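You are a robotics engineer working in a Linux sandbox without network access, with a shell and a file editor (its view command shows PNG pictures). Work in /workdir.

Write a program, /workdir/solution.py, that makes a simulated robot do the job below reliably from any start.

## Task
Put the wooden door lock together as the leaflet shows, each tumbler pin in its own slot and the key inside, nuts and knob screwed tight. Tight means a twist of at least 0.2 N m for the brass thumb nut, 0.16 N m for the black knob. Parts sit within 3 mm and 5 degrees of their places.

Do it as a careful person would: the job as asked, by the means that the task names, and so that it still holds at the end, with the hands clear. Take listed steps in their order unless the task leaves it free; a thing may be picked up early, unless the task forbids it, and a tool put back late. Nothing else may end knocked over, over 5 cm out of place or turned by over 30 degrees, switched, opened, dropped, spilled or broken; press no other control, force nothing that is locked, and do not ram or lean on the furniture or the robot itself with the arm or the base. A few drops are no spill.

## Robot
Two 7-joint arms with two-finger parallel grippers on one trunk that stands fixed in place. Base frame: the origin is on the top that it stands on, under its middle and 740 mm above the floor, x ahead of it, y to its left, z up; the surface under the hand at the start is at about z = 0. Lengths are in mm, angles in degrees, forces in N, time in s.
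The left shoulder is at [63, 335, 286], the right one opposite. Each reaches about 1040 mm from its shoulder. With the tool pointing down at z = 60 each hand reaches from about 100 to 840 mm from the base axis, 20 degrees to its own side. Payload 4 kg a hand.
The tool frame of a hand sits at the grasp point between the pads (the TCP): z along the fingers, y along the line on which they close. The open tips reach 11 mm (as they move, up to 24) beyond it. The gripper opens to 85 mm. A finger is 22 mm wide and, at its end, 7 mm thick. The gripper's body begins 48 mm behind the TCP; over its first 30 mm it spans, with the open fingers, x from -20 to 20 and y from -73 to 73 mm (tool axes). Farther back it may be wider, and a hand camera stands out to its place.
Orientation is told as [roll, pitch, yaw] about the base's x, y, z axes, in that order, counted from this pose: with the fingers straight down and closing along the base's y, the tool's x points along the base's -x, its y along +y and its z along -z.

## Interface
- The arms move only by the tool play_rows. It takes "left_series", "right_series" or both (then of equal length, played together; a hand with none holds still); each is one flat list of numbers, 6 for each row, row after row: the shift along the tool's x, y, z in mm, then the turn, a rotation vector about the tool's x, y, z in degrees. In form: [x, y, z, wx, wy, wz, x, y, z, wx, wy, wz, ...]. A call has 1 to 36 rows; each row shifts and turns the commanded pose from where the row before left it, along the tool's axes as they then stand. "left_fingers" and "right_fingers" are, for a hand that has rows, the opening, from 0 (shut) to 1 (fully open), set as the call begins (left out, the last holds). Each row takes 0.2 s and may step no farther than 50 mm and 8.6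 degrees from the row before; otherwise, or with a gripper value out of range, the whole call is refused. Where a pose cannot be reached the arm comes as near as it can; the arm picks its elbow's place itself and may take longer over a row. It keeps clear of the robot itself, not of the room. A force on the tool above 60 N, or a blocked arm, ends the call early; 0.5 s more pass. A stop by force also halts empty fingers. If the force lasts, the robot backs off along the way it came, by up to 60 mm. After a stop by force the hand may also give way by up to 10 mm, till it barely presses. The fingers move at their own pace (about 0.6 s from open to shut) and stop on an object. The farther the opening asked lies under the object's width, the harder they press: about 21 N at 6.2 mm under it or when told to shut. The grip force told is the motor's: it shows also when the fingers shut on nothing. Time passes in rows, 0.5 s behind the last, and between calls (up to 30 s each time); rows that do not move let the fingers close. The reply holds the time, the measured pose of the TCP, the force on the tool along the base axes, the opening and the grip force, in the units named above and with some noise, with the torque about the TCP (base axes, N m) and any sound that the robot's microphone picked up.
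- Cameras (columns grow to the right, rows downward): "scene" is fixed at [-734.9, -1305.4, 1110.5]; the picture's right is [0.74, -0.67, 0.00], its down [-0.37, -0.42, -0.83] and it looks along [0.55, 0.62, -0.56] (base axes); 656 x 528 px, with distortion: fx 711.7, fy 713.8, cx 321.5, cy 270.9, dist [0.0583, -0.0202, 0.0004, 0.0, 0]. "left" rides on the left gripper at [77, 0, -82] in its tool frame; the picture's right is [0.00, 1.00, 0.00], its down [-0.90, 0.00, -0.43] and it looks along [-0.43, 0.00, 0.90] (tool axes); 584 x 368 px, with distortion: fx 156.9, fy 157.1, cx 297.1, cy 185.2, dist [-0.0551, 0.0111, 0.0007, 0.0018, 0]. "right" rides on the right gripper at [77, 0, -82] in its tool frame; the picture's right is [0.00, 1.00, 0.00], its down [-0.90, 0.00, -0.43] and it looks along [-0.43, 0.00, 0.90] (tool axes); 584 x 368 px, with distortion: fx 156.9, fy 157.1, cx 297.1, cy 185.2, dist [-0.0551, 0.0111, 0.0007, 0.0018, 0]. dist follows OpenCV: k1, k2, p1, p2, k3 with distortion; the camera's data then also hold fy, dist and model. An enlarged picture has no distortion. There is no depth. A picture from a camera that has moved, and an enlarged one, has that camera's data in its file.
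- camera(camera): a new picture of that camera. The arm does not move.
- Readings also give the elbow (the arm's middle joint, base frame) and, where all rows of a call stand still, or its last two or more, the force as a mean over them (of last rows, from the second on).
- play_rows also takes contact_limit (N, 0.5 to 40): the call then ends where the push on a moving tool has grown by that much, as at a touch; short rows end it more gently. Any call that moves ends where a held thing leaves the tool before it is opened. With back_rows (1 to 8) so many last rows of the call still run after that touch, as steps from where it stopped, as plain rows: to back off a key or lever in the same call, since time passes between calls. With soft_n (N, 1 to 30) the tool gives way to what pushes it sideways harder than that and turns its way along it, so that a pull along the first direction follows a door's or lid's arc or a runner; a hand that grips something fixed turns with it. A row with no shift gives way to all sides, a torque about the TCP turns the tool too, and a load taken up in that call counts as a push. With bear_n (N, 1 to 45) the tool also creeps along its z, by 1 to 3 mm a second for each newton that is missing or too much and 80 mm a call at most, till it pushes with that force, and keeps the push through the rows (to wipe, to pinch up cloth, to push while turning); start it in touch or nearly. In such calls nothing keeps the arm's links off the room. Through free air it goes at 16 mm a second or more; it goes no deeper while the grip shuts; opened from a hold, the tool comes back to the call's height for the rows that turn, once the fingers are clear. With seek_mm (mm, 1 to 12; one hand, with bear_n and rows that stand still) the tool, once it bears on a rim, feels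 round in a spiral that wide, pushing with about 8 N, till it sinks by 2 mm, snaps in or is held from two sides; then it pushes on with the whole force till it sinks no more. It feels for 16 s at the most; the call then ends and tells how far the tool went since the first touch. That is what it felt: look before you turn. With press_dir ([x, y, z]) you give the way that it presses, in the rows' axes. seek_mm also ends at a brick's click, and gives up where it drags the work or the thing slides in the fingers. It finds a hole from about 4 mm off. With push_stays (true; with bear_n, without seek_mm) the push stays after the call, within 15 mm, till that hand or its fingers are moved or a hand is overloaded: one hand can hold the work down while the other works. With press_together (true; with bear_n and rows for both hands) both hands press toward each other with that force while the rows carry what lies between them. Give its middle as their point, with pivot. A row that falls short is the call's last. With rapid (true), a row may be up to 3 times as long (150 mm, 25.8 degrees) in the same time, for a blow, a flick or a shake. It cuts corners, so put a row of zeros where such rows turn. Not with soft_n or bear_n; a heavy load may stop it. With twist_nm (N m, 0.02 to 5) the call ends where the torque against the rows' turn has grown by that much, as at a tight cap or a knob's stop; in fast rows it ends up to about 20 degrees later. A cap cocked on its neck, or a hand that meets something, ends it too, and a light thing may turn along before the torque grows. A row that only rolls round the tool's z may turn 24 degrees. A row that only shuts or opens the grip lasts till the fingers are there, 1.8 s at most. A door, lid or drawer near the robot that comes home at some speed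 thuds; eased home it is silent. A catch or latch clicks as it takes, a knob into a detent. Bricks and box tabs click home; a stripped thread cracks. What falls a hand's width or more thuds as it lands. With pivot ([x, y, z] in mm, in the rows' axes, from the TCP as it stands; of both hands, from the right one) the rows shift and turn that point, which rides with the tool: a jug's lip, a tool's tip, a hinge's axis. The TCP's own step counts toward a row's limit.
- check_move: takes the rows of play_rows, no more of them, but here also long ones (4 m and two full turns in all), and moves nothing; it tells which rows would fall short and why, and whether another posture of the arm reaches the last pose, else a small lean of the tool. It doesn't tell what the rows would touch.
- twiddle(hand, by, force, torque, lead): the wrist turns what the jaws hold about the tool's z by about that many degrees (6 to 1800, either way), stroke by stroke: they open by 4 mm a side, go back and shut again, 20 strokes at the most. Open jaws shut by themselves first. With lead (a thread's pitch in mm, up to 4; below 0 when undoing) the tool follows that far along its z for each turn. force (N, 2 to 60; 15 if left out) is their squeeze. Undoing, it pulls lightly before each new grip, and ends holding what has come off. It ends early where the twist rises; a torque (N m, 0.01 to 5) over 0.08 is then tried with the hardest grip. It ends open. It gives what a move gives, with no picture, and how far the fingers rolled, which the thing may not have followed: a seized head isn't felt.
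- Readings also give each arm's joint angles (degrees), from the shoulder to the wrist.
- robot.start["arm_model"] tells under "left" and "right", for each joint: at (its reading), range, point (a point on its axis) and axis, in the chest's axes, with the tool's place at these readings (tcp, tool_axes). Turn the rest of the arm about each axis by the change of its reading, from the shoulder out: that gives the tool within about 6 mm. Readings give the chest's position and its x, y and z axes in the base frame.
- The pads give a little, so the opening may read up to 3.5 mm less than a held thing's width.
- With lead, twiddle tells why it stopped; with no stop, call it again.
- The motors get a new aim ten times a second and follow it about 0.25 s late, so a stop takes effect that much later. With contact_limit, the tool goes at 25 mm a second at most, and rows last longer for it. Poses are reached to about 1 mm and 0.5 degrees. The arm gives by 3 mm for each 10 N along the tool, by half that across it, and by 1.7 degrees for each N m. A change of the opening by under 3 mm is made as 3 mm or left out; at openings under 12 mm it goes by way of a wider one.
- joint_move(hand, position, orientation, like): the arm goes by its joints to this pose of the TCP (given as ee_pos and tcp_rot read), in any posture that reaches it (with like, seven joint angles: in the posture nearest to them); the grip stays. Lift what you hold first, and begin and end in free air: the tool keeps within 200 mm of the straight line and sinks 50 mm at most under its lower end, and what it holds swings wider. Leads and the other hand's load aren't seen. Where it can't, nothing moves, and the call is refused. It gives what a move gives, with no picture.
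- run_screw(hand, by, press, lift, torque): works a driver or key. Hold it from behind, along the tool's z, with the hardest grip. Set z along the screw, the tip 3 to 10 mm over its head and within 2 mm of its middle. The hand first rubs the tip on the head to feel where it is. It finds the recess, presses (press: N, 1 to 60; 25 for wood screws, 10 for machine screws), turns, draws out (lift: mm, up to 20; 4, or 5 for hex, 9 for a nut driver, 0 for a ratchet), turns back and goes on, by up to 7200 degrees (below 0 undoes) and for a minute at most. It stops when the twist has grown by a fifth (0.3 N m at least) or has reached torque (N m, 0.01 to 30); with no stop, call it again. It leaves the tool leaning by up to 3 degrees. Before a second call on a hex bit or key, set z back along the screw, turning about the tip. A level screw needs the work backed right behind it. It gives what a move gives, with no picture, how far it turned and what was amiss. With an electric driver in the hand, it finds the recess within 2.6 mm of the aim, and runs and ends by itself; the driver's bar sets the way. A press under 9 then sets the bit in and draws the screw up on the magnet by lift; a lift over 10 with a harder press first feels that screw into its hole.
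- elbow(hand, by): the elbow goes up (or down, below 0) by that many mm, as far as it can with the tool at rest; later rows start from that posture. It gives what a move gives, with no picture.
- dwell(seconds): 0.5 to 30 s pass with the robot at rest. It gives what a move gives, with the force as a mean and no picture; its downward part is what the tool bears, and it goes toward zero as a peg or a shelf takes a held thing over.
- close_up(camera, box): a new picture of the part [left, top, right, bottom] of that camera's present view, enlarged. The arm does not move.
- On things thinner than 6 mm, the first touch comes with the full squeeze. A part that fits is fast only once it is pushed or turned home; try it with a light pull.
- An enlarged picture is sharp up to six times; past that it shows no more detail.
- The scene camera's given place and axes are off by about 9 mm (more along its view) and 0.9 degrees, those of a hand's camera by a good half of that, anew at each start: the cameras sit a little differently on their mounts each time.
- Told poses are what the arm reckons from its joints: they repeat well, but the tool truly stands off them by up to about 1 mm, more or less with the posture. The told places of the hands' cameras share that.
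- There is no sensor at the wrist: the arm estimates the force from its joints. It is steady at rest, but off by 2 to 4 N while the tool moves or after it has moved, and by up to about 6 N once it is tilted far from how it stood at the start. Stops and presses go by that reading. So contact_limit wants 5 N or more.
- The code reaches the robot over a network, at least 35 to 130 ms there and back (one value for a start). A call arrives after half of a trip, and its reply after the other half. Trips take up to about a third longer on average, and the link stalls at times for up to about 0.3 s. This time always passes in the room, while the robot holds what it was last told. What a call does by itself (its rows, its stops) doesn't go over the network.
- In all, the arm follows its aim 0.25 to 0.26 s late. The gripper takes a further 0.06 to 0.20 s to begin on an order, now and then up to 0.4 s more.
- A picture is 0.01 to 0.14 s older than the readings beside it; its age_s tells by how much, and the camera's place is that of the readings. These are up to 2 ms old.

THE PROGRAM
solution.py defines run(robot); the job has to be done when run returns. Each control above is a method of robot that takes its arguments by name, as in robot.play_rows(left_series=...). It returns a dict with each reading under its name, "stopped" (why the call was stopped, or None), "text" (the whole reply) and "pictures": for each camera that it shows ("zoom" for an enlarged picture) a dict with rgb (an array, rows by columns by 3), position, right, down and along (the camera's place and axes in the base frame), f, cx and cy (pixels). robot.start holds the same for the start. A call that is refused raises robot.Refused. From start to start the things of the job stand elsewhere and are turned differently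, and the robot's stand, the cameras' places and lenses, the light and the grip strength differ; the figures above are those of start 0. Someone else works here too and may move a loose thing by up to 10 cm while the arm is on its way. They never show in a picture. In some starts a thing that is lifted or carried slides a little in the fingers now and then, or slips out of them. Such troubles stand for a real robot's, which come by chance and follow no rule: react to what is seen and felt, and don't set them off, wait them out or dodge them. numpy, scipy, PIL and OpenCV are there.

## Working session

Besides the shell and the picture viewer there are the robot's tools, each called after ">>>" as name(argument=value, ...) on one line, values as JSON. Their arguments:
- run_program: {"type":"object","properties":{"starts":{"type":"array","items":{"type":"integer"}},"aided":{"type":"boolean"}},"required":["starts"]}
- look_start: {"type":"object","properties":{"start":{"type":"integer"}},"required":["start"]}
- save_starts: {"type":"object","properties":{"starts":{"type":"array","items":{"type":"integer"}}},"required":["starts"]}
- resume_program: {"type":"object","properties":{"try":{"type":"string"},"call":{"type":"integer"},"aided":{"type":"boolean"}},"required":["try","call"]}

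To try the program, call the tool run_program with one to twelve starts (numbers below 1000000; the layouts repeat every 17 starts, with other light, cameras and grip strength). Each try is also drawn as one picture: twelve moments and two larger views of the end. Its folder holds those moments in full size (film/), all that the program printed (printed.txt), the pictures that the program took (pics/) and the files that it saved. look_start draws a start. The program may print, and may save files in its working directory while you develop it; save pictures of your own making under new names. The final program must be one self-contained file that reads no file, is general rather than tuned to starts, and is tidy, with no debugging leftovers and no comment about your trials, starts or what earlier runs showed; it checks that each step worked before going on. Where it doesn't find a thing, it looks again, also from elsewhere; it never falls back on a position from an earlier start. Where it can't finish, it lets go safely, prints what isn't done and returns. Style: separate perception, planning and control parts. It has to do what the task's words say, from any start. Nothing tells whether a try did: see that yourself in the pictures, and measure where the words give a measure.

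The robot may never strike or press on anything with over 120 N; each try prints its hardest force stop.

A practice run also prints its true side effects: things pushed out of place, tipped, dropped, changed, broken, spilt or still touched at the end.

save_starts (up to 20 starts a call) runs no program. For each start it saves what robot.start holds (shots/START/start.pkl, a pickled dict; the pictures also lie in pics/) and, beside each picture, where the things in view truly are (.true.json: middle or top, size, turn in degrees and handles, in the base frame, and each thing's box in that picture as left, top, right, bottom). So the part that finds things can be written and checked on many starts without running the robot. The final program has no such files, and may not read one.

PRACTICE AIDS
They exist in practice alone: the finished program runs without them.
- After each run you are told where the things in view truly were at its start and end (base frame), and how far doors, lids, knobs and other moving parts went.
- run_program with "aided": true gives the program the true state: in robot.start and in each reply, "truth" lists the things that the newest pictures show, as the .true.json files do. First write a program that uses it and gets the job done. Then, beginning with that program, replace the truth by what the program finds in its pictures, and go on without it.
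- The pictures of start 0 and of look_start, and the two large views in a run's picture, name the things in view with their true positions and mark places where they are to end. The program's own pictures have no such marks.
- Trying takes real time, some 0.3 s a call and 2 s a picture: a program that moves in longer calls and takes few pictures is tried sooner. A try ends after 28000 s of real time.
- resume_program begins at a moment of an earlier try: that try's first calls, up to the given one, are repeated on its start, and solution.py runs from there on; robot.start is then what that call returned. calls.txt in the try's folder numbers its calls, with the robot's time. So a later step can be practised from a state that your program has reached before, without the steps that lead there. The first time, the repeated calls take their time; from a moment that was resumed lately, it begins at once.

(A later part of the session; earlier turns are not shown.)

```bash
cd /workdir; cat src/b_perception.py
```

```text
# ======================================================================================
# Perception
# ======================================================================================

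Sighting = namedtuple("Sighting", "pose support")
RESTING = (30, 30, 0.7, 0.3, 0.3, 30)
UNMOVED = (0.7, 1, 0.3, 0.3, 0.3, 0.5)
SLID = (3, 1, 1.5, 0.4, 4, 0.6)
FIXED = (2, 2, 0.7, 0.15, 0.15, 0.4)
UNBOUND = (30, 30, 30, 10, 10, 30)
SURE, LIKELY = 0.6, 0.42


class Lens:
    """A pinhole camera's inner data, with OpenCV's distortion where it is told."""

    def __init__(self, data):
        self.focal = np.array([data["f"], data.get("fy", data["f"])], float)
        self.centre = np.array([data["cx"], data["cy"]], float)
        self.dist = data.get("dist")
        self.size = np.array(data["rgb"].shape[1::-1])

    def project(self, local):
        flat = local[..., :2] / np.maximum(local[..., 2:], 1.0)
        if self.dist is not None:
            k1, k2, p1, p2, k3 = self.dist
            x, y = flat[..., 0], flat[..., 1]
            r2 = x * x + y * y
            bulge = 1 + r2 * (k1 + r2 * (k2 + r2 * k3))
            flat = np.stack([x * bulge + 2 * p1 * x * y + p2 * (r2 + 2 * x * x),
                             y * bulge + p1 * (r2 + 2 * y * y) + 2 * p2 * x * y], -1)
        return self.centre + self.focal * flat


def told_eye(data):
    """The camera's pose as a picture's data tell it."""
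    eye = shift(*data["position"])
    eye[:3, :3] = Rotation.from_matrix(np.array([data["right"], data["down"], data["along"]]).T).as_matrix()
    return eye


class Camera:
    """A hand's camera: its full view's lens and its place on the tool, as told and as measured."""

    def __init__(self, data, tool):
        self.lens = Lens(data)
        self.told_mount = inv(tool) @ told_eye(data)
        self.mount = self.told_mount
        self.calibrated = False

    def box_around(self, tool, points):
        """The part of the full view that holds the points, with the view's own proportions."""
        pixels = self.lens.project(carry(inv(tool @ self.mount), points))
        low, high = (np.clip(edge, 0, self.lens.size) for edge in (pixels.min(0), pixels.max(0)))
        size = self.lens.size * np.clip(((high - low + 6) / self.lens.size).max(), 1 / 6, 1)
        corner = np.clip((low + high - size) / 2, 0, self.lens.size - size)
        return [int(round(v)) for v in (*corner, *(corner + size))]


class View:
    """What a hand's camera has in sight with the tool at a pose and the fingers so far open."""

    def __init__(self, camera, tool, opening):
        self.camera, self.lens, self.tool, self.hand = camera, camera.lens, tool, hand_outline(round(opening))
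        self.opening = opening  #DBG

    @property
    def eye(self):
        return self.tool @ self.camera.mount

    def project(self, points):
        return self.lens.project(carry(inv(self.eye), points))

    def scale(self, point):
        """Pixels to the millimetre at this point."""
        return self.lens.focal[0] / max(carry(inv(self.eye), point)[2], 30.0)

    def shows(self, points, covers=()):
        """Which points lie in the frame, hidden neither by the hand nor by the (shape, pose) covers."""
        local = carry(inv(self.eye), points)
        pixels = self.lens.project(local)
        shown = (local[:, 2] > 20) & (pixels > 3).all(1) & (pixels < self.lens.size - 4).all(1)
        for shape, pose in ((self.hand, self.tool), *covers):
            back = inv(pose)
            shown[shown] = ~shape.hides(carry(back, place_of(self.eye)), carry(back, points[shown]))
        return shown


class Picture(View):
    """A picture of such a view. Its own data give the tool's turn more finely than the readings do."""

    def __init__(self, data, camera, tool_place, opening):
        super().__init__(camera, told_eye(data) @ inv(camera.told_mount), opening)
        self.tool[:3, 3] = tool_place
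        self.lens, self.rgb = Lens(data), data["rgb"]
        self.tone = cv2.GaussianBlur(16 * np.sqrt(self.rgb.astype(np.float32) + 10), (0, 0), 0.7)


def sample(image, pixels, how=cv2.INTER_LINEAR):
    """An image's values at a table of pixel positions."""
    pixels = pixels.astype(np.float32)
    return cv2.remap(image, pixels[..., 0], pixels[..., 1], how, borderMode=cv2.BORDER_REPLICATE)


def match_edges(shape, pose, picture, reach, covers, frame):
    """Seek each visible edge of a shape within `reach` to either side of where it should be.

    For each edge point this gives how far off an edge was found (mm), how strong that is, how that
    offset changes with a twist of the shape in `frame`, and the size of a pixel there."""
    points, directions = shape.edges_from(carry(inv(pose), place_of(picture.eye)))
    points, directions = carry(pose, points), directions @ pose[:3, :3].T
    shown = picture.shows(points, covers)
    for cover, cover_pose in covers:
        shown[shown] = cover.distance(carry(inv(cover_pose), points[shown])) > 1.5
    points, directions = points[shown], directions[shown]
    pixels = picture.project(points)
    slopes = np.stack([picture.project(points + 0.1 * axis) - pixels for axis in (X, Y, Z)], 2) / 0.1
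    along = np.einsum("nij,nj->ni", slopes, directions)
    clear = norm(along, axis=1) > 0.3 * norm(slopes, axis=(1, 2)) / np.sqrt(2)
    if clear.sum() < 4:
        return np.zeros((0, 9))
    points, pixels, slopes, along = points[clear], pixels[clear], slopes[clear], along[clear]
    along /= norm(along, axis=1, keepdims=True)
    across = along[:, ::-1] * (1, -1)
    pull = np.einsum("ni,nij->nj", across, slopes)
    scale = norm(pull, axis=1)
    limit = np.maximum(reach * scale, 1.6)
    steps = np.arange(-np.ceil(limit.max()) - 1.5, np.ceil(limit.max()) + 1.6, 0.5)
    line = pixels[:, None] + steps[:, None] * across[:, None]
    profile = sum(sample(picture.tone, line + k * along[:, None], cv2.INTER_CUBIC) for k in (-1.5, 0, 1.5)) / 3
    rise = norm(profile[:, 2:] - profile[:, :-2], axis=2)
    before, here, after, steps = rise[:, :-2], rise[:, 1:-1], rise[:, 2:], steps[2:-2]
    peak = (here >= before) & (here > after) & (np.abs(steps) <= limit[:, None])
    merit = peak * np.minimum(here, 25) * np.exp(-(steps / limit[:, None]) ** 2)
    best = np.arange(len(points)), merit.argmax(1)
    bend = np.minimum(before[best] - 2 * here[best] + after[best], -1e-6)
    offset = steps[best[1]] + 0.25 * np.clip((before[best] - after[best]) / bend, -1, 1)
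    pull = pull / scale[:, None] @ frame[:3, :3]
    turn = np.radians(np.cross(carry(inv(frame), points), pull))
    return np.c_[offset / scale, here[best] * peak[best], 1 / scale, pull, turn]


def fit(shape, guess, pictures, spread, reaches=(3, 2, 1, 0.6), covers=(), frame=None):
    """Move a shape from a guessed pose till its edges lie on those of the pictures.

    `spread` tells how far the guess may be off along and about the axes of `frame`. The support
    is the share of the shape's visible edges that the pictures then show."""
    frame = guess if frame is None else frame
    prior, twist, pose, support = np.diag(1 / np.square(spread, dtype=float)), np.zeros(6), guess, 0.0
    for reach in (*reaches, reaches[-1]):
        found = np.concatenate([match_edges(shape, pose, p, reach, covers, frame) for p in pictures])
        if len(found) < 12:
            return Sighting(guess, 0.0)
        offset, strength, pixel, slopes = found[:, 0], found[:, 1], found[:, 2], found[:, 3:]
        noise = np.maximum(0.15, 0.4 * pixel)
        trust = np.clip((strength - 1.5) / 8, 0, 1) / (2 * noise) ** 2
        step = np.zeros(6)
        for width in (0.6, 0.4, 0.25, 0.25):
            weight = trust / (1 + ((offset - slopes @ step) / np.maximum(noise, width * reach)) ** 2) ** 2
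            normal = slopes.T * weight
            step = np.linalg.solve(normal @ slopes + prior, normal @ offset - prior @ twist)
        twist += step
        pose = frame @ from_twist(twist) @ inv(frame) @ guess
        close = np.abs(offset - slopes @ step) < np.maximum(0.45, 0.8 * pixel)
        support = float(np.mean(close * np.clip((strength - 1.5) / 3, 0, 1)))
    return Sighting(pose, support)


def best_of(sightings):
    return max(sightings, key=lambda sighting: sighting.support, default=None)


def colour_of(tone):
    """Log brightness, red over green and green over blue."""
    red, green, blue = np.moveaxis(2 * np.log(np.maximum(tone, 1.0)), -1, 0)
    return np.stack([green, red - green, green - blue], -1)


def tint_misfit(colour, tint):
    """How far a colour, counted from the bench's, is from a tint; 1 is the rim of what is usual."""
    return np.abs((colour - tint[0]) / tint[1]).max(-1)


class PlanView:
    """Pictures redrawn from straight above on a grid, for any height of the things in them."""

    def __init__(self, pictures, frame, low, high, cell, covers=()):
        self.frame, self.low, self.cell, self.covers = frame, np.asarray(low, float), cell, list(covers)
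        axes = [np.arange(a, b, cell) for a, b in zip(low, high)]
        self.size = tuple(len(axis) for axis in axes)
        self.places = carry(frame, grid(*axes, [0.0]))
        self.layers, self.bench = {}, {}
        for picture in pictures:
            bare = self.places[::7][picture.shows(self.places[::7], covers)]
            if len(bare) > 20:
                self.bench[picture] = np.median(colour_of(sample(picture.tone, picture.project(bare)[None, :30000])[0]), 0)

    def layer(self, height):
        """The edges, as complex numbers with twice their normal's angle, and the colours at a height."""
        if height not in self.layers:
            points = self.places + height * Z
            edges, colours = np.zeros(self.size, np.complex64), np.zeros((*self.size, 3), np.float32)
            total = np.full(self.size, 1e-9, np.float32)
            for picture, bench in self.bench.items():
                shown = cv2.erode(picture.shows(points, self.covers).reshape(self.size).astype(np.uint8), np.ones((3, 3)))
                if not shown.any():
                    continue
                blur = 0.4 * self.cell * picture.scale(points[shown.ravel() > 0].mean(0))
                tone = sample(cv2.GaussianBlur(picture.tone, (0, 0), blur), picture.project(points).reshape(*self.size, 2))
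                dx, dy = (cv2.Scharr(tone, -1, j, 1 - j) / 32 for j in (0, 1))
                edge = ((dx + 1j * dy) ** 2).sum(2) / ((dx * dx + dy * dy).sum(2) + 60)
                ray = points - place_of(picture.eye)
                weight = shown * (np.abs(ray[:, 2]) / norm(ray, axis=1)).reshape(self.size) ** 8
                edges, total = edges + weight * edge, total + weight
                colours = colours + weight[..., None] * (colour_of(tone) - bench)
            self.layers[height] = ((edges / total).astype(np.complex64), colours / total[..., None], total > 2e-9)
        return self.layers[height]

    def search(self, shape, rest, count, allowed, turns=360):
        """The likeliest poses of a shape that lies as in `rest`, but turned, and shifted to an allowed cell."""
        up = rest[2, :3]
        points, directions = shape.edges_from(1e5 * up)
        top = (np.abs(directions @ up) < 0.3) & (shape.distance(points + 0.8 * up) > 0.6)
        keep = np.flatnonzero(top)[::max(1, top.sum() // 70)]
        points, directions = carry(rest, points[keep]), directions[keep] @ rest[:3, :3].T
        heights, level = np.unique(np.round(points[:, 2] / 3) * 3, return_inverse=True)
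        spots, normals = (points[:, 0] + 1j * points[:, 1]) / self.cell, -(directions[:, 0] + 1j * directions[:, 1]) ** 2
        pad = int(np.abs(spots).max()) + 2
        stack = np.pad([self.layer(height)[0] for height in heights], ((0, 0), (pad, pad), (pad, pad)))
        rows, columns = np.nonzero(allowed)
        starts = (rows + pad) * stack.shape[2] + columns + pad
        yaws = np.arange(0, max(turns, 1), 360 / np.ceil(4 * np.abs(spots).max() if turns else 1))
        scores = np.zeros((len(yaws), len(starts)), np.float32)
        for score, turn in zip(scores, np.exp(1j * np.radians(yaws))):
            at = np.round(spots * turn)
            offsets = ((level * stack.shape[1] + at.real) * stack.shape[2] + at.imag).astype(int)
            for offset, normal in zip(offsets, np.conj(normals * turn ** 2).astype(np.complex64)):
                score += (stack.ravel()[starts + offset] * normal).real
        poses = []
        while len(poses) < count and scores.size and scores.max() > 0.05 * len(spots):
            yaw, cell = np.unravel_index(scores.argmax(), scores.shape)
            place = self.low + self.cell * np.array([rows[cell], columns[cell]])
            poses.append(self.frame @ shift(*place) @ spin(Z, yaws[yaw]) @ rest)
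            near = np.hypot(rows - rows[cell], columns - columns[cell]) * self.cell < max(10, shape.radius / 8)
            scores[np.ix_(np.abs(wrap(yaws - yaws[yaw])) < 20, near)] = 0
        return poses


def judge(kind, guess, plan, covers):
    """A part fitted to the nearest pictures of a plan; a wrong colour lessens its support."""
    core = carry(guess, kind.shape.core)
    shares = {picture: picture.shows(core, covers).mean() for picture in plan.bench}
    pictures = [picture for picture, share in shares.items() if share > max(0.3, 0.7 * max(shares.values()))]
    pictures = sorted(pictures, key=lambda picture: -picture.scale(place_of(guess)))[:3]
    if not pictures:
        return None
    sightings, colours = [], []
    for picture in pictures:
        sightings.append(fit(kind.shape, guess, [picture], RESTING, (4, 2, 1, 0.6), covers, shift(*place_of(guess))))
        core = carry(sightings[-1].pose, kind.shape.core)
        colours.append(np.median(colour_of(sample(picture.tone, picture.project(core)[None])[0]), 0) - plan.bench[picture])
    support = np.mean(sorted(sighting.support for sighting in sightings)[-2:])
    return Sighting(best_of(sightings).pose, support * np.clip(1.8 - tint_misfit(np.array(colours), kind.tint).min(), 0, 1))


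def find_parts(kind, plan, others, count):
    """Sightings of a kind of part on the bench, clear of the other things, the best first."""
    top = kind.shape.core[np.hypot(*kind.shape.core[:, :2].T) < 9][:, 2].max() + 2.5
    _, colours, shown = plan.layer(np.round(top / 3) * 3)
    allowed = cv2.dilate((shown & (tint_misfit(colours, kind.tint) < 1.3)).astype(np.uint8), np.ones((3, 3))) > 0
    for other, pose in others:
        allowed[allowed] = other.distance(carry(inv(pose), plan.places[allowed.ravel()] + 6 * Z)) > 5
    guesses = plan.search(kind.shape, np.eye(4), count, allowed, 0 if kind.turns == ROUND else 360 / len(kind.turns))
    found = filter(None, (judge(kind, guess, plan, plan.covers + others) for guess in guesses))
    return sorted(found, key=lambda sighting: -sighting.support)


def sight_resting(kind, guess, pictures, covers):
    """A part on the bench near a guessed pose, which may have it end for end."""
    middle = shift(*kind.shape.middle[:2])
    guesses = [guess] if len(kind.turns) > 1 else [guess, guess @ middle @ spin(Z, 180) @ inv(middle)]
    return best_of(fit(kind.shape, pose, pictures, RESTING, (6, 3, 1.5, 0.7), covers, shift(*place_of(pose)))
                   for pose in guesses)


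def sight_held(kind, guess, pictures, covers):
    """A part between the fingers, where it may have slid or swung from the guessed pose."""
    pads = pictures[0].tool @ shift(0, 0, 18)
    best = fit(kind.shape, guess, pictures, UNMOVED, (1.5, 0.8, 0.5), covers, pads)
    for x, z, swing in grid((0, -4, 4), (0, 4), (0, -6, 6)):
        if best.support > 0.93 or (best.support > 0.8 and (x or z or swing)):
            break
        start = pads @ shift(x, 0, z) @ spin(Y, swing) @ inv(pads) @ guess
        slid = fit(kind.shape, start, pictures, SLID, (3, 1.5, 0.8, 0.5), covers, pads)
        best = slid if slid.support > best.support + 0.06 else best
    return best


def find_lock(pictures):
    """The best sighting of the lock's base within the arms' reach."""
    plan = PlanView(pictures, np.eye(4), (100, -700), (900, 700), 5.0)
    guesses = plan.search(LOCK, np.eye(4), 5, plan.layer(30.0)[2])
    guesses += [guess @ spin(Z, 180) for guess in guesses[:2]]
    return best_of(fit(LOCK, guess, pictures, (30, 30, 6, 0.5, 0.5, 30), (8, 5, 3, 2)) for guess in guesses)


def find_leaflet(pictures, lock):
    """The pose of the leaflet's face: a pale sheet that stands behind the lock. None if there is none."""
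    rim = [(x, 0, 0, 1) for x in spaced(-200, 200, 25)]
    rim += [(210 * side, y, -side, 0) for side in (1, -1) for y in spaced(10, 160, 15)]
    rim = np.array(rim, float)
    pairs = np.stack([np.c_[rim[:, :2] + way * 7 * rim[:, 2:], np.zeros(len(rim))] for way in (1, -1)])
    places = grid(np.arange(-400, 401, 8.0), np.arange(130, 420, 6.0), [0.0]) @ lock[:3, :3].T
    best, best_score = None, 0.2 * len(rim)
    for yaw in range(-14, 15, 2):
        face = lock @ spin(Z, yaw) @ LEAFLET_LEAN
        score = np.zeros(len(places))
        for picture in pictures:
            pixels = picture.project(places[:, None] + carry(face, pairs.reshape(-1, 3)))
            inside, outside = np.split(sample(picture.tone.min(2), pixels), 2, axis=1)
            framed = np.logical_and(*np.split(((pixels > 0) & (pixels < picture.lens.size)).all(2), 2, axis=1))
            score += (framed * np.clip((inside - outside) / 40, -1, 1)).sum(1) / len(pictures)
        if score.max() > best_score:
            best, best_score = shift(*places[score.argmax()]) @ face, score.max()
    return best


def solve_mount(camera, views):
    """The camera's place on the tool and the lock's pose that best explain (picture, lock as seen) pairs.

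    Also gives how far the views then disagree, in mm."""
    marks = grid([-130, 0, 130], [-80, 0, 80], [15, 50])
    seen = [carry(inv(picture.eye) @ lock, marks) for picture, lock in views]
    first = views[0][1]
    level = shift(*first[:2, 3]) @ spin(Z, heading(first))
    spread = np.array([6, 6, 6, 0.7, 0.7, 0.7, 30, 30, 0.2, 0.03, 0.03, 10])

    def unpack(values):
        return camera.told_mount @ from_twist(values[:6]), level @ from_twist(values[6:])

    def misfits(values):
        mount, lock = unpack(values)
        local = [carry(inv(picture.tool @ mount) @ lock, marks) for picture, _ in views]
        return np.array([a[:, :2] - b[:, :2] * a[:, 2:] / b[:, 2:] for a, b in zip(local, seen)])

    values = least_squares(lambda v: np.r_[misfits(v).ravel(), v / spread], np.zeros(12), x_scale=spread).x
    return (*unpack(values), np.sqrt(np.mean(misfits(values) ** 2, axis=(1, 2))))
```

```bash
cd /workdir; cat src/c_planning.py
```

```text
# ======================================================================================
# Planning
# ======================================================================================

TOOL_DOWN = spin(Y, 180)
SIGHT_LINE = np.array([-0.17, 0.0, 0.985])
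TILTS = (0, 12, -12, 25, -25, 35, 45, 55, 63)
HOVER = 65.0
CLEAR_OF_STUDS = 92.0

# A way for a hand to get at a part: the part's pose, the tool's pose on it, how far the fingers open,
# the height and posture from which the tool comes down, and how far it can turn the part to each side.
Access = namedtuple("Access", "cost pose hold opening rise posture sweep")
Transfer = namedtuple("Transfer", "cost side part grip pick put seat")


class Kinematics:
    """One arm's joints: where they put the tool and the links, and which angles reach a pose."""

    UPPER_ARM, FOREARM, HAND = 420.8, 314.3, 309.5
    LIMITS = np.array([170, 122, 170, 143, 170, 113, 166])
    LINK_RADIUS = 46.0

    def __init__(self, start, side):
        model, chest = start["arm_model"][side], shift(*start["chest position"])
        chest[:3, :3] = np.transpose(start["chest axes"])
        self.sign = 1 if side == "left" else -1
        self.rest = np.array(model["at"], float)
        self.pivots = carry(chest, model["point"])
        self.axes = np.array(model["axis"]) @ chest[:3, :3].T
        self.axes /= norm(self.axes, axis=1, keepdims=True)
        self.tool = chest @ shift(*model["tcp"])
        self.tool[:3, :3] = Rotation.from_matrix(chest[:3, :3] @ np.transpose(model["tool_axes"])).as_matrix()
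        self.shoulder = carry(chest, (60.0, 330.0 * self.sign, 0.0))

    def chain(self, joints):
        """The tool's pose, and each joint's pivot and axis."""
        pose, pivots, axes = np.eye(4), [], []
        for pivot, axis, angle in zip(self.pivots, self.axes, joints - self.rest):
            pivots.append(carry(pose, pivot))
            axes.append(pose[:3, :3] @ axis)
            step = spin(axis, angle)
            step[:3, 3] = pivot - step[:3, :3] @ pivot
            pose = pose @ step
        return pose @ self.tool, np.array(pivots), np.array(axes)

    def forward(self, joints):
        return self.chain(joints)[0]

    def links(self, joints):
        """The tool's pose, and points along the middle of the arm from the shoulder to the hand."""
        tool, pivots, _ = self.chain(joints)
        knots = [self.shoulder, pivots[3], carry(tool, -self.HAND * Z), carry(tool, -175 * Z)]
        return tool, np.concatenate([np.linspace(a, b, n + 1)[1:] for a, b, n in zip(knots, knots[1:], (9, 7, 3))])

    def follow(self, joints, tool):
        """The joints after the least change that brings the tool to a nearby pose."""
        for _ in range(2):
            now, pivots, axes = self.chain(joints)
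            error = np.r_[place_of(tool) - place_of(now), to_twist(tool @ inv(now))[3:]]
            slopes = np.r_[np.radians(np.cross(axes, place_of(now) - pivots)).T, axes.T]
            joints = joints + slopes.T @ np.linalg.solve(slopes @ slopes.T + 1e-4 * np.eye(6), error)
        return joints

    def stretch(self, tool):
        return norm(carry(tool, -self.HAND * Z) - self.shoulder)

    def reaches(self, tool):
        return 258 < self.stretch(tool) < 724

    def inverse(self, tool, swivel=0.0):
        """Joint angles with the elbow up, or swung aside by `swivel`. None if they are out of range."""
        if not self.reaches(tool):
            return None
        line, length = carry(tool, -self.HAND * Z) - self.shoulder, self.stretch(tool)
        way = line / length
        up = spin(way, swivel)[:3, :3] @ (Z - way * way[2]) / np.hypot(*way[:2])
        along = (self.UPPER_ARM ** 2 - self.FOREARM ** 2 + length ** 2) / (2 * length)
        elbow = along * way + np.sqrt(self.UPPER_ARM ** 2 - along ** 2) * up
        ahead = 1 if elbow[:2] @ line[:2] >= 0 else -1
        q1 = np.degrees(np.arctan2(ahead * elbow[1], ahead * elbow[0]))
        q2 = ahead * np.degrees(np.arccos(elbow[2] / self.UPPER_ARM))
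        frame = (spin(Z, q1) @ spin(Y, q2))[:3, :3]
        forearm = frame.T @ (line - elbow) / self.FOREARM
        q3, q4 = np.degrees([np.arctan2(forearm[1], forearm[0]), np.arccos(forearm[2])])
        wrist = (frame @ (spin(Z, q3) @ spin(Y, q4))[:3, :3]).T @ tool[:3, :3] * (-1, -1, 1)
        q5, q6, q7 = np.degrees([np.arctan2(wrist[1, 2], wrist[0, 2]), np.arccos(np.clip(wrist[2, 2], -1, 1)),
                                 np.arctan2(wrist[2, 1], -wrist[2, 0])])
        if abs(q5) > 120:
            q5, q6, q7 = wrap(q5 + 180), -q6, wrap(q7 + 180)
        joints = np.array([-self.sign * q1, q2, self.sign * q3, q4, self.sign * q5, q6, self.sign * q7])
        return joints if (np.abs(joints) < self.LIMITS).all() else None

    def raised(self, joints, height):
        """The arm tipped up at the shoulder, so that its wrist rises by about that much."""
        angle = min(np.degrees(height / self.stretch(self.forward(joints))), 45.0)
        return np.clip(joints + angle * np.array([0, -1, 0, 0, 0, 1, 0]), -self.LIMITS, self.LIMITS)


@functools.lru_cache(maxsize=None)
def hand_skin(opening):
    return np.r_[hand_shape(opening).skin, CAMERA_CASE.skin]


def clearance(points, obstacles, cap=40.0):
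    """The least distance from the points to the bench and the (shape, pose) obstacles, up to `cap`."""
    least = min(cap, points[:, 2].min())
    low, high = points.min(0) - cap, points.max(0) + cap
    for shape, pose in obstacles:
        corners = carry(pose, shape.corners)
        if (corners.min(0) < high).all() and (corners.max(0) > low).all():
            local = carry(inv(pose), points)
            near = ((local > shape.low - max(least, 0)) & (local < shape.high + max(least, 0))).all(1)
            if near.any():
                least = min(least, shape.distance(local[near]).min())
    return least


class Room:
    """What an arm has to keep clear of: things that stand about, the trunk and the other arm."""

    def __init__(self, kinematics, things, other_links):
        self.kinematics, self.things, self.other_links = kinematics, things, other_links

    def hand_clearance(self, tool, opening, load=None):
        """How free the hand is, and the points of its load, given in the tool's frame."""
        points = hand_skin(round(opening))
        return clearance(carry(tool, points if load is None else np.r_[points, load]), self.things + TRUNK)

    def arm_clearance(self, joints):
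        tool, links = self.kinematics.links(joints)
        radius = self.kinematics.LINK_RADIUS
        body = np.r_[links, carry(tool, [(0, 0, -100), (70, 0, -120), (0, 0, -30)])]
        apart = norm(body[:, None] - self.other_links, axis=2).min() - 2 * radius - 50
        return min(apart, min(clearance(links, self.things, 90), clearance(links[4:], TRUNK, 90)) - radius)

    def gap_for_fingers(self, tool, opening, things):
        """Like hand_clearance, but for narrow places, where thin things count too."""
        hand, back = hand_shape(round(opening)), inv(tool)
        near = [carry(back @ pose, shape.skin) for shape, pose in things
                if shape.radius < 300 and shape.distance(carry(inv(pose), [place_of(tool)]))[0] < 110]
        gap = clearance(carry(tool, hand_skin(round(opening))), things + TRUNK, 12)
        return min([gap] + [hand.distance(points[norm(points, axis=1) < 120]).min(initial=gap) for points in near])

    def within_limits(self, joints, tool):
        return (self.kinematics.reaches(tool) and (np.abs(joints) < self.kinematics.LIMITS).all()
                and self.arm_clearance(joints) > 12)

    def access(self, kind, grip, pose, hold, rise, extras, turning=False):
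        """How the hand comes straight down to hold a part at this pose, or None if it can't."""
        tool, hover = pose @ hold, lifted(pose @ hold, rise)
        posture = self.posture(hover) if self.kinematics.reaches(tool) else None
        if posture is None:
            return None
        low = self.kinematics.follow(self.kinematics.follow(posture, lifted(tool, rise / 2)), tool)
        if not self.within_limits(low, tool) or self.hand_clearance(hover, min(grip.width + extras[0], 85)) < 8:
            return None
        things = self.things + [(kind.shape, pose)]
        for extra in extras:
            opening = min(grip.width + extra, 85)
            gap = min(self.gap_for_fingers(lifted(tool, up), opening, things) for up in (0, 12, 30))
            if gap > min(1.9, extra / 2 - 0.4) and clearance(carry(tool, hand_skin(round(opening))), TRUNK[:1], 12) > 1.9:
                break
        else:
            return None
        stretch = self.kinematics.stretch(tool)
        cost = (extras[0] - extra) / 4 + max(0, stretch - 690, 290 - stretch) / 8 + max(0, abs(low[6]) - 120) / 15
        sweep = None
        if turning:
            sweep = [self.sweep(low, tool, place_of(pose), opening, way) for way in (1, -1)]
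            if min(sweep) < 24:
                return None
            cost += 4000 / sum(sweep)
        return Access(cost, pose, hold, opening, rise, posture, sweep)

    def sweep(self, joints, tool, point, opening, way):
        """How far the tool can turn about the upright through a point, anticlockwise for way = 1."""
        for angle in range(12, 121, 12):
            turned = about(point, way * angle) @ tool
            joints = self.kinematics.follow(joints, turned)
            if not self.within_limits(joints, turned) or self.hand_clearance(turned, opening) < 1.9:
                return angle - 12
        return angle

    def posture(self, tool):
        """Joint angles that put the tool there with the arm's links clear, or None."""
        if self.kinematics.reaches(tool):
            for swivel in (0, 12, -12, 25, -25, 40, -40):
                joints = self.kinematics.inverse(tool, swivel)
                if joints is not None and self.arm_clearance(joints) > 15:
                    return joints
        return None

    def free(self, joints, opening, load):
        return min(self.arm_clearance(joints), self.hand_clearance(self.kinematics.forward(joints), opening, load))

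    def routes(self, start, goal, opening, load=None):
        """Clear ways between two postures, as lists of postures, the shortest first."""
        lift, middle = self.kinematics.raised, (start + goal) / 2
        ways = [[goal]] + [[lift(middle, height), goal] for height in (50, 110)]
        for height in (60, 130, 220, 320):
            up, down = lift(start, height), lift(goal, height)
            ways += [[up, goal], [down, goal], [up, down, goal]]
        folded = np.r_[middle[0], -10, 0, 95, 0, 95, middle[6]]
        ways += [[lift(start, height), folded, lift(goal, height), goal] for height in (100, 220)]
        ends = [min(self.free(joints, opening, load), 16) - 1 for joints in (start, goal)]
        for way in ways:
            legs = zip([start] + way, way)
            path = np.concatenate([np.linspace(a, b, int(np.abs(b - a).max() / 3) + 2)[1:] for a, b in legs])
            away = [np.abs(path - end).max(1) for end in (start, goal)]
            needed = np.minimum(15, np.minimum(*(gap + 0.5 * angle for gap, angle in zip(ends, away))))
            if all(self.free(joints, opening, load) > need for joints, need in zip(path, needed)):
                yield way

    def parking(self, keep_from):
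        """A high posture close to the shoulder, as far from the given points as the room allows."""
        def worth(joints):
            gap = norm(keep_from[:, :2] - self.kinematics.forward(joints)[:2, 3], axis=1).min()
            return min(self.arm_clearance(joints), 25) * 100 + min(gap, 320) - 0.3 * abs(joints[0])

        return max((np.array([-outward, -5, 0, 95, 0, 90, 0.0]) for outward in (-15, 0, 20, 40, 60, 80)), key=worth)

    def viewpoints(self, target, distance, joints_now, yaws=range(0, 360, 30), aside=0.0):
        """Postures from which the camera has the target in clear view, as (cost, posture), the cheapest first."""
        outward = np.cross(target - self.kinematics.shoulder, Z)
        found = []
        for slant in (0, 20, -15, 35, 50):
            for yaw in yaws:
                tool = spin(outward / norm(outward), slant) @ spin(Z, yaw) @ TOOL_DOWN
                tool[:3, 3] = target - tool[:3, :3] @ (distance * SIGHT_LINE + (77, aside, -82))
                joints = self.posture(tool)
                if joints is not None and self.hand_clearance(tool, 85) > 30:
                    found.append((abs(slant) / 4 + np.abs(joints - joints_now).max() / 20, joints))
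            if found and slant != 0:
                break
        return sorted(found, key=lambda option: option[0])


def about(point, angle):
    """A turn about the upright through a point."""
    return shift(*point) @ spin(Z, angle) @ shift(*-np.asarray(point))


def hold_pose(grip, yaw, tilt):
    """The tool's pose in a part's frame, leaning about the closing line with the camera's side up."""
    tip = finger_reach(grip.width)
    pads = spin(Z, yaw) @ TOOL_DOWN @ spin(Y, tilt) @ shift(0, 0, 5 - tip)
    return shift(grip.x, grip.y, grip.floor - carry(pads, [(11, 0, tip), (-11, 0, tip)])[:, 2].min()) @ pads


class Planner:
    """Chooses the hand and the grasp that bring a part to its seat, or first to a better place."""

    OPEN_TO_TAKE, OPEN_TO_LEAVE = (20, 14, 9, 6), (10, 6, 4)

    def __init__(self, rooms, joints, part, seat, lock):
        self.rooms, self.joints, self.part, self.kind, self.seat = rooms, joints, part, part.kind, seat
        self.goal = lock @ seat.pose
        self.grasps = [(side, grip, yaw, tilt) for tilt in TILTS for side in rooms
                       for grip in self.kind.grips for yaw in grip.yaws]

    def best_access(self, grasp, pose, rise, extras, turning=False):
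        """The best way for a grasp, among the turns that leave the part looking the same."""
        side, grip, yaw, tilt = grasp
        room, hold = self.rooms[side], hold_pose(grip, yaw, tilt)
        turned = []
        for turn in self.kind.turns:
            joints = room.kinematics.inverse(pose @ spin(Z, turn) @ hold)
            if joints is not None:
                turned.append((abs(joints[6]) / 60, turn))
        options, turned_away = [], carry(inv(hold), self.kind.shape.middle)[0] < -20
        for effort, turn in sorted(turned):
            access = room.access(self.kind, grip, pose @ spin(Z, turn), hold, rise, extras, turning)
            if access:
                options.append(access._replace(cost=access.cost + effort + abs(tilt) / 8 + 2 * turned_away))
                if len(options) == (2 if turning else 4):
                    break
        return min(options, key=lambda option: option.cost, default=None)

    @functools.lru_cache(maxsize=None)
    def taking(self, grasp):
        return self.best_access(grasp, self.part.pose, HOVER, self.OPEN_TO_TAKE)

    @functools.lru_cache(maxsize=None)
    def seating(self, grasp):
        rise = CLEAR_OF_STUDS - self.goal[2, 3]
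        return self.best_access(grasp, self.goal, rise, self.OPEN_TO_LEAVE, self.seat.thread is not None)

    def transfer(self, grasp, pick, put, seat):
        side = grasp[0]
        travel = np.abs(self.joints[side] - pick.posture).max() + np.abs(pick.posture - put.posture).max()
        return Transfer(pick.cost + put.cost + travel / 60, side, self.part, grasp[1], pick, put, seat)

    def direct(self):
        """The best transfer straight to the seat, or None."""
        best = None
        for grasp in self.grasps:
            if (best is None or abs(grasp[3]) / 4 < best.cost) and self.taking(grasp) and self.seating(grasp):
                option = self.transfer(grasp, self.taking(grasp), self.seating(grasp), self.seat)
                best = option if best is None or option.cost < best.cost else best
        return best

    def skewed(self):
        """A transfer whose fingers come at an angle to the part and turn it into line as they shut."""
        for skew in (12, -12, 24, -24, 36, -36):
            for grasp in self.grasps:
                side, grip, yaw, tilt = grasp
                room, centre = self.rooms[side], carry(self.part.pose, (grip.x, grip.y, 0))
                swept = np.concatenate([carry(about(centre, skew * k) @ self.part.pose, self.kind.shape.skin) for k in (0.5, 1)])
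                pick = self.best_access(grasp, about(centre, skew) @ self.part.pose, HOVER, (85 - grip.width,))
                if pick and self.seating(grasp) and clearance(swept + 5 * Z, room.things) > 3:
                    return self.transfer(grasp, pick, self.seating(grasp), self.seat)
        return None

    def relay(self, places):
        """The best transfer to one of these poses on the bench from which the seat is in reach, or None."""
        firsts = sorted(filter(self.taking, self.grasps), key=lambda grasp: self.taking(grasp).cost)[:6]
        lasts = sorted(filter(self.seating, self.grasps[:len(self.grasps) * 5 // len(TILTS)]),
                       key=lambda grasp: self.seating(grasp).cost)[:3]
        options = []
        for last, first in itertools.product(lasts, firsts):
            for place in places:
                put = self.best_access(first, place, HOVER, self.OPEN_TO_LEAVE[:1])
                onward = put and self.best_access(last, place, HOVER, self.OPEN_TO_TAKE[:1])
                if onward:
                    option = self.transfer(first, self.taking(first), put, None)
                    options.append(option._replace(cost=option.cost + onward.cost + self.seating(last).cost + 25))
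                    if len(options) == 4:
                        break
            if options:
                break
        return min(options, key=lambda option: option.cost, default=None)
```

```bash
cd /workdir; cat src/d_control.py src/ZZ_debug.py build.sh; cat dev/common.py dev/v.py
```

```text
# ======================================================================================
# Control
# ======================================================================================

class Setback(Exception):
    """A step went wrong in a way that another try may mend."""


def pose_from_reading(position, angles):
    pose = shift(*position)
    pose[:3, :3] = Rotation.from_euler("xyz", angles, degrees=True).as_matrix() @ TOOL_DOWN[:3, :3]
    return pose


class Link:
    """The robot's controls, with its newest readings."""

    def __init__(self, robot):
        self.robot, self.readings = robot, dict(robot.start)

    def call(self, control, **arguments):
        reply = getattr(self.robot, control)(**arguments)
        self.readings.update(reply)
        heard(control, reply)  #DBG
        return reply


class Arm:
    """Moves one arm and its fingers, and takes its pictures.

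    Rows count from the pose last commanded, which `aim` keeps; `tool` is the measured pose."""

    def __init__(self, link, side):
        self.link, self.side = link, side
        self.kinematics = Kinematics(link.readings, side)
        self.camera = Camera(link.robot.start["pictures"][side], self.tool)
        self.aim = self.tool

    def reading(self, name):
        return self.link.readings[f"{self.side}_{name}"]

    @property
    def tool(self):
        return pose_from_reading(self.reading("ee_pos"), self.reading("tcp_rot"))

    @property
    def joints(self):
        return np.array(self.reading("joint angles"), float)

    @property
    def opening(self):
        return float(np.clip(self.reading("grip_width"), 0, 85))

    def picture(self, points=None):
        """The full view, or a close-up of the points."""
        if points is None:
            data = self.link.call("camera", camera=self.side)["pictures"][self.side]
        else:
            box = self.camera.box_around(self.tool, points)
            data = self.link.call("close_up", camera=self.side, box=box)["pictures"]["zoom"]
        return Picture(data, self.camera, place_of(self.tool), self.opening)

    def swing_to(self, joints, tool=None):
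        """Go by the joints to a posture. Tells whether the robot took the order."""
        tool = self.kinematics.forward(joints) if tool is None else tool
        angles = Rotation.from_matrix((tool @ TOOL_DOWN)[:3, :3]).as_euler("xyz", degrees=True)
        try:
            reply = self.link.call("joint_move", hand=self.side, position=place_of(tool).tolist(),
                                   orientation=angles.tolist(), like=joints.tolist())
        except self.link.robot.Refused:
            return False
        self.aim = self.tool if reply["stopped"] else tool
        if reply["stopped"]:
            raise Setback(f"the {self.side} arm was stopped: {reply['stopped']}")
        return True

    def play(self, poses, opening=None, **limits):
        """Pass through the poses, a row for each. Gives the reason of a stop, or None."""
        if opening is not None:
            limits[f"{self.side}_fingers"] = float(np.clip(opening / 85, 0, 1))
        for first in range(0, len(poses), 36):
            chunk = [self.aim] + poses[first:first + 36]
            rows = [to_twist(inv(a) @ b) for a, b in zip(chunk, chunk[1:])]
            reply = self.link.call("play_rows", **{f"{self.side}_series": np.round(rows, 4).ravel().tolist()}, **limits)
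            self.aim = chunk[-1]
            if reply["stopped"] or limits.get("twist_nm"): note("  play", self.side, reply["stopped"], self.reading("wrist_force"), self.reading("ft_torque"), self.opening)  #DBG
            if reply["stopped"]:
                self.aim = self.tool
                if "on the row's line" in reply["stopped"]:
                    line = np.concatenate([between(a, b, 0.1, 0.1) for a, b in zip(chunk, chunk[1:])])
                    self.aim = line[norm(line[:, :3, 3] - place_of(self.tool), axis=1).argmin()]
                return reply["stopped"]
        return None

    def move(self, target, step=40.0, opening=None):
        """Go straight to a pose through free air, and settle there."""
        stopped = self.play(between(self.aim, target, step) + [target], opening)
        if stopped:
            raise Setback(f"the {self.side} arm was stopped: {stopped}")

    def feel(self, target, step=5.0, force=6.0):
        """Go slowly towards a pose. Tells whether something was in the way."""
        return bool(self.play(between(self.aim, target, step) + [target], contact_limit=force))

    def set_fingers(self, opening):
        self.play([self.aim], opening)

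    def holds(self, width):
        return -5.0 < self.opening - width < 2.0

    def turn(self, point, angle, sink=0.0, **limits):
        """Turn clockwise about the upright through a point, sinking meanwhile. Gives the reason of a stop."""
        if lean(self.aim) < 0.05 and norm(place_of(self.aim)[:2] - point[:2]) < 0.05:
            shares = spaced(0, 1, 23.9 / abs(angle))[1:]
            return self.play([self.aim @ shift(0, 0, sink * k) @ spin(Z, angle * k) for k in shares], **limits)
        shares = spaced(0, 1, 8.5 / abs(angle))[1:]
        return self.play([lifted(about(point, -angle * k) @ self.aim, -sink * k) for k in shares], **limits)


def between(start, end, step, turn=8.0):
    """Poses along the straight way from start, which is left out, to end."""
    twist = to_twist(inv(start) @ end)
    count = int(max(1, np.ceil(norm(twist[:3]) / step), np.ceil(norm(twist[3:]) / turn)))
    return [start @ from_twist(twist * (i + 1) / count) for i in range(count)]


import pickle, time, os
np.set_printoptions(suppress=True, precision=2, linewidth=200)
_LINK = []
def note(*a):
    t = _LINK[0].readings["time_s"] if _LINK else 0
    with open("log.txt", "a") as f:
        print(f"{t:7.1f} #{_CALLS[0]}", *[np.round(x, 2) if isinstance(x, (float, np.floating)) else x for x in a], file=f)
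def pack(p):
    return dict(rgb=p.rgb, f=p.lens.focal[0], cx=p.lens.centre[0], cy=p.lens.centre[1], tool=p.tool, mount=p.camera.mount, opening=p.opening)
def unpack(d):
    cam = Camera.__new__(Camera); cam.mount = d["mount"]; cam.told_mount = d["mount"]; cam.lens = Lens(d)
    e = d["tool"] @ d["mount"]
    return Picture(dict(d, position=e[:3, 3], right=e[:3, 0], down=e[:3, 1], along=e[:3, 2]), cam, d["tool"][:3, 3], d.get("opening", 85))
_N = [0]
def keep(name, pictures, **more):
    _N[0] += 1
    os.makedirs("k", exist_ok=True)
    pickle.dump(dict(more, pictures=[pack(p) for p in pictures], truth=_LINK[0].readings.get("truth")), open(f"k/{_N[0]:03d}_{name}.pkl", "wb"))
    note("kept", f"{_N[0]:03d}_{name}")
def show(pose):
    t = to_twist(pose)
    return "[%.2f %.2f %.2f | %.2f %.2f %.2f]" % tuple(t)

_CALLS = [0]
def heard(control, reply):
    _CALLS[0] += 1
    for line in reply.get("text", "").split("\n"):
        if any(w in line.lower() for w in ("sound", "heard", "thud", "click", "crack")):
            note("  HEARD", line)
#!/bin/bash
# dev build keeps the lines marked DBG; "final" strips them
cd /workdir
cat src/[a-z]_*.py src/ZZ_debug.py > dev/prog.py
cat src/[a-z]_*.py | grep -v '#DBG' > dev/final.py
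if [ "$1" = final ]; then cp dev/final.py solution.py; elif [ "$1" = dev ]; then cp dev/prog.py solution.py; fi
import sys,pickle,time,json,glob; sys.path.insert(0,'/workdir/dev')
from prog import *
def truth(s):
    T={}
    for c in ['scene','left','right']:
        for t in json.load(open(f'/workdir/shots/{s%17}/pics/000_{c}.true.json'))['things']: T[(t['name'],tuple(t['centre']))]=t
    return list(T.values())
SH={'notched sliding bar':BAR,'toothed wooden key':KEY,'lock front board':BOARD,'brass thumb nut':NUT,'black knob':KNOB,**{c+' tumbler pin':PINS[c] for c in PINS}}
def tpose(t): return shift(*t['centre'][:2])@spin(Z,t['yaw'])
def surveys():
    for f in sorted(glob.glob('/workdir/runs/012*/survey.pkl')+glob.glob('/workdir/runs/*/k/*survey.pkl')):
        s=int(f.split('start')[1].split('/')[0]); d=pickle.load(open(f,'rb'))
        yield s,d,[unpack(p) for p in d['pictures']]
def overlay(p,items,k=1):
    im=cv2.resize(p.rgb,None,fx=k,fy=k,interpolation=cv2.INTER_CUBIC) if k!=1 else p.rgb.copy()
    for shape,pose,col in items:
        P,_=shape.edges_from(carry(inv(pose),place_of(p.eye))); P=carry(pose,P); P=P[p.shows(P)]
        for q in p.project(P): cv2.circle(im,tuple(np.round((q*k+(k-1)/2)*16).astype(int).tolist()),10,col,-1,cv2.LINE_AA,4)
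    return im
def save(ims,cols,name='a'):
    h=max(i.shape[0] for i in ims); w=max(i.shape[1] for i in ims)
    M=np.zeros((h*((len(ims)+cols-1)//cols),w*cols,3),np.uint8)
    for i,im in enumerate(ims): M[(i//cols)*h:(i//cols)*h+im.shape[0],(i%cols)*w:(i%cols)*w+im.shape[1]]=im
    cv2.imwrite(f'/workdir/pics/{name}.png',M[...,::-1])
from common import *
# usage: v.py run_folder cols numbers...
run=sys.argv[1]; ims=[]
for n in sys.argv[3:]:
    f=glob.glob(f'/workdir/runs/{run}/k/{int(n):03d}_*')[0]; d=pickle.load(open(f,'rb'))
    for p in map(unpack,d['pictures']):
        sh=KINDS[d['kind']].shape if 'kind' in d else LOCK
        im=overlay(p,[(sh,d['pose'],(0,255,0))]) if d.get('pose') is not None else p.rgb.copy()
        cv2.putText(im,f.split('/')[-1][:-4],(5,15),0,0.5,(255,255,0),1); ims.append(im)
save(ims,int(sys.argv[2]))
```

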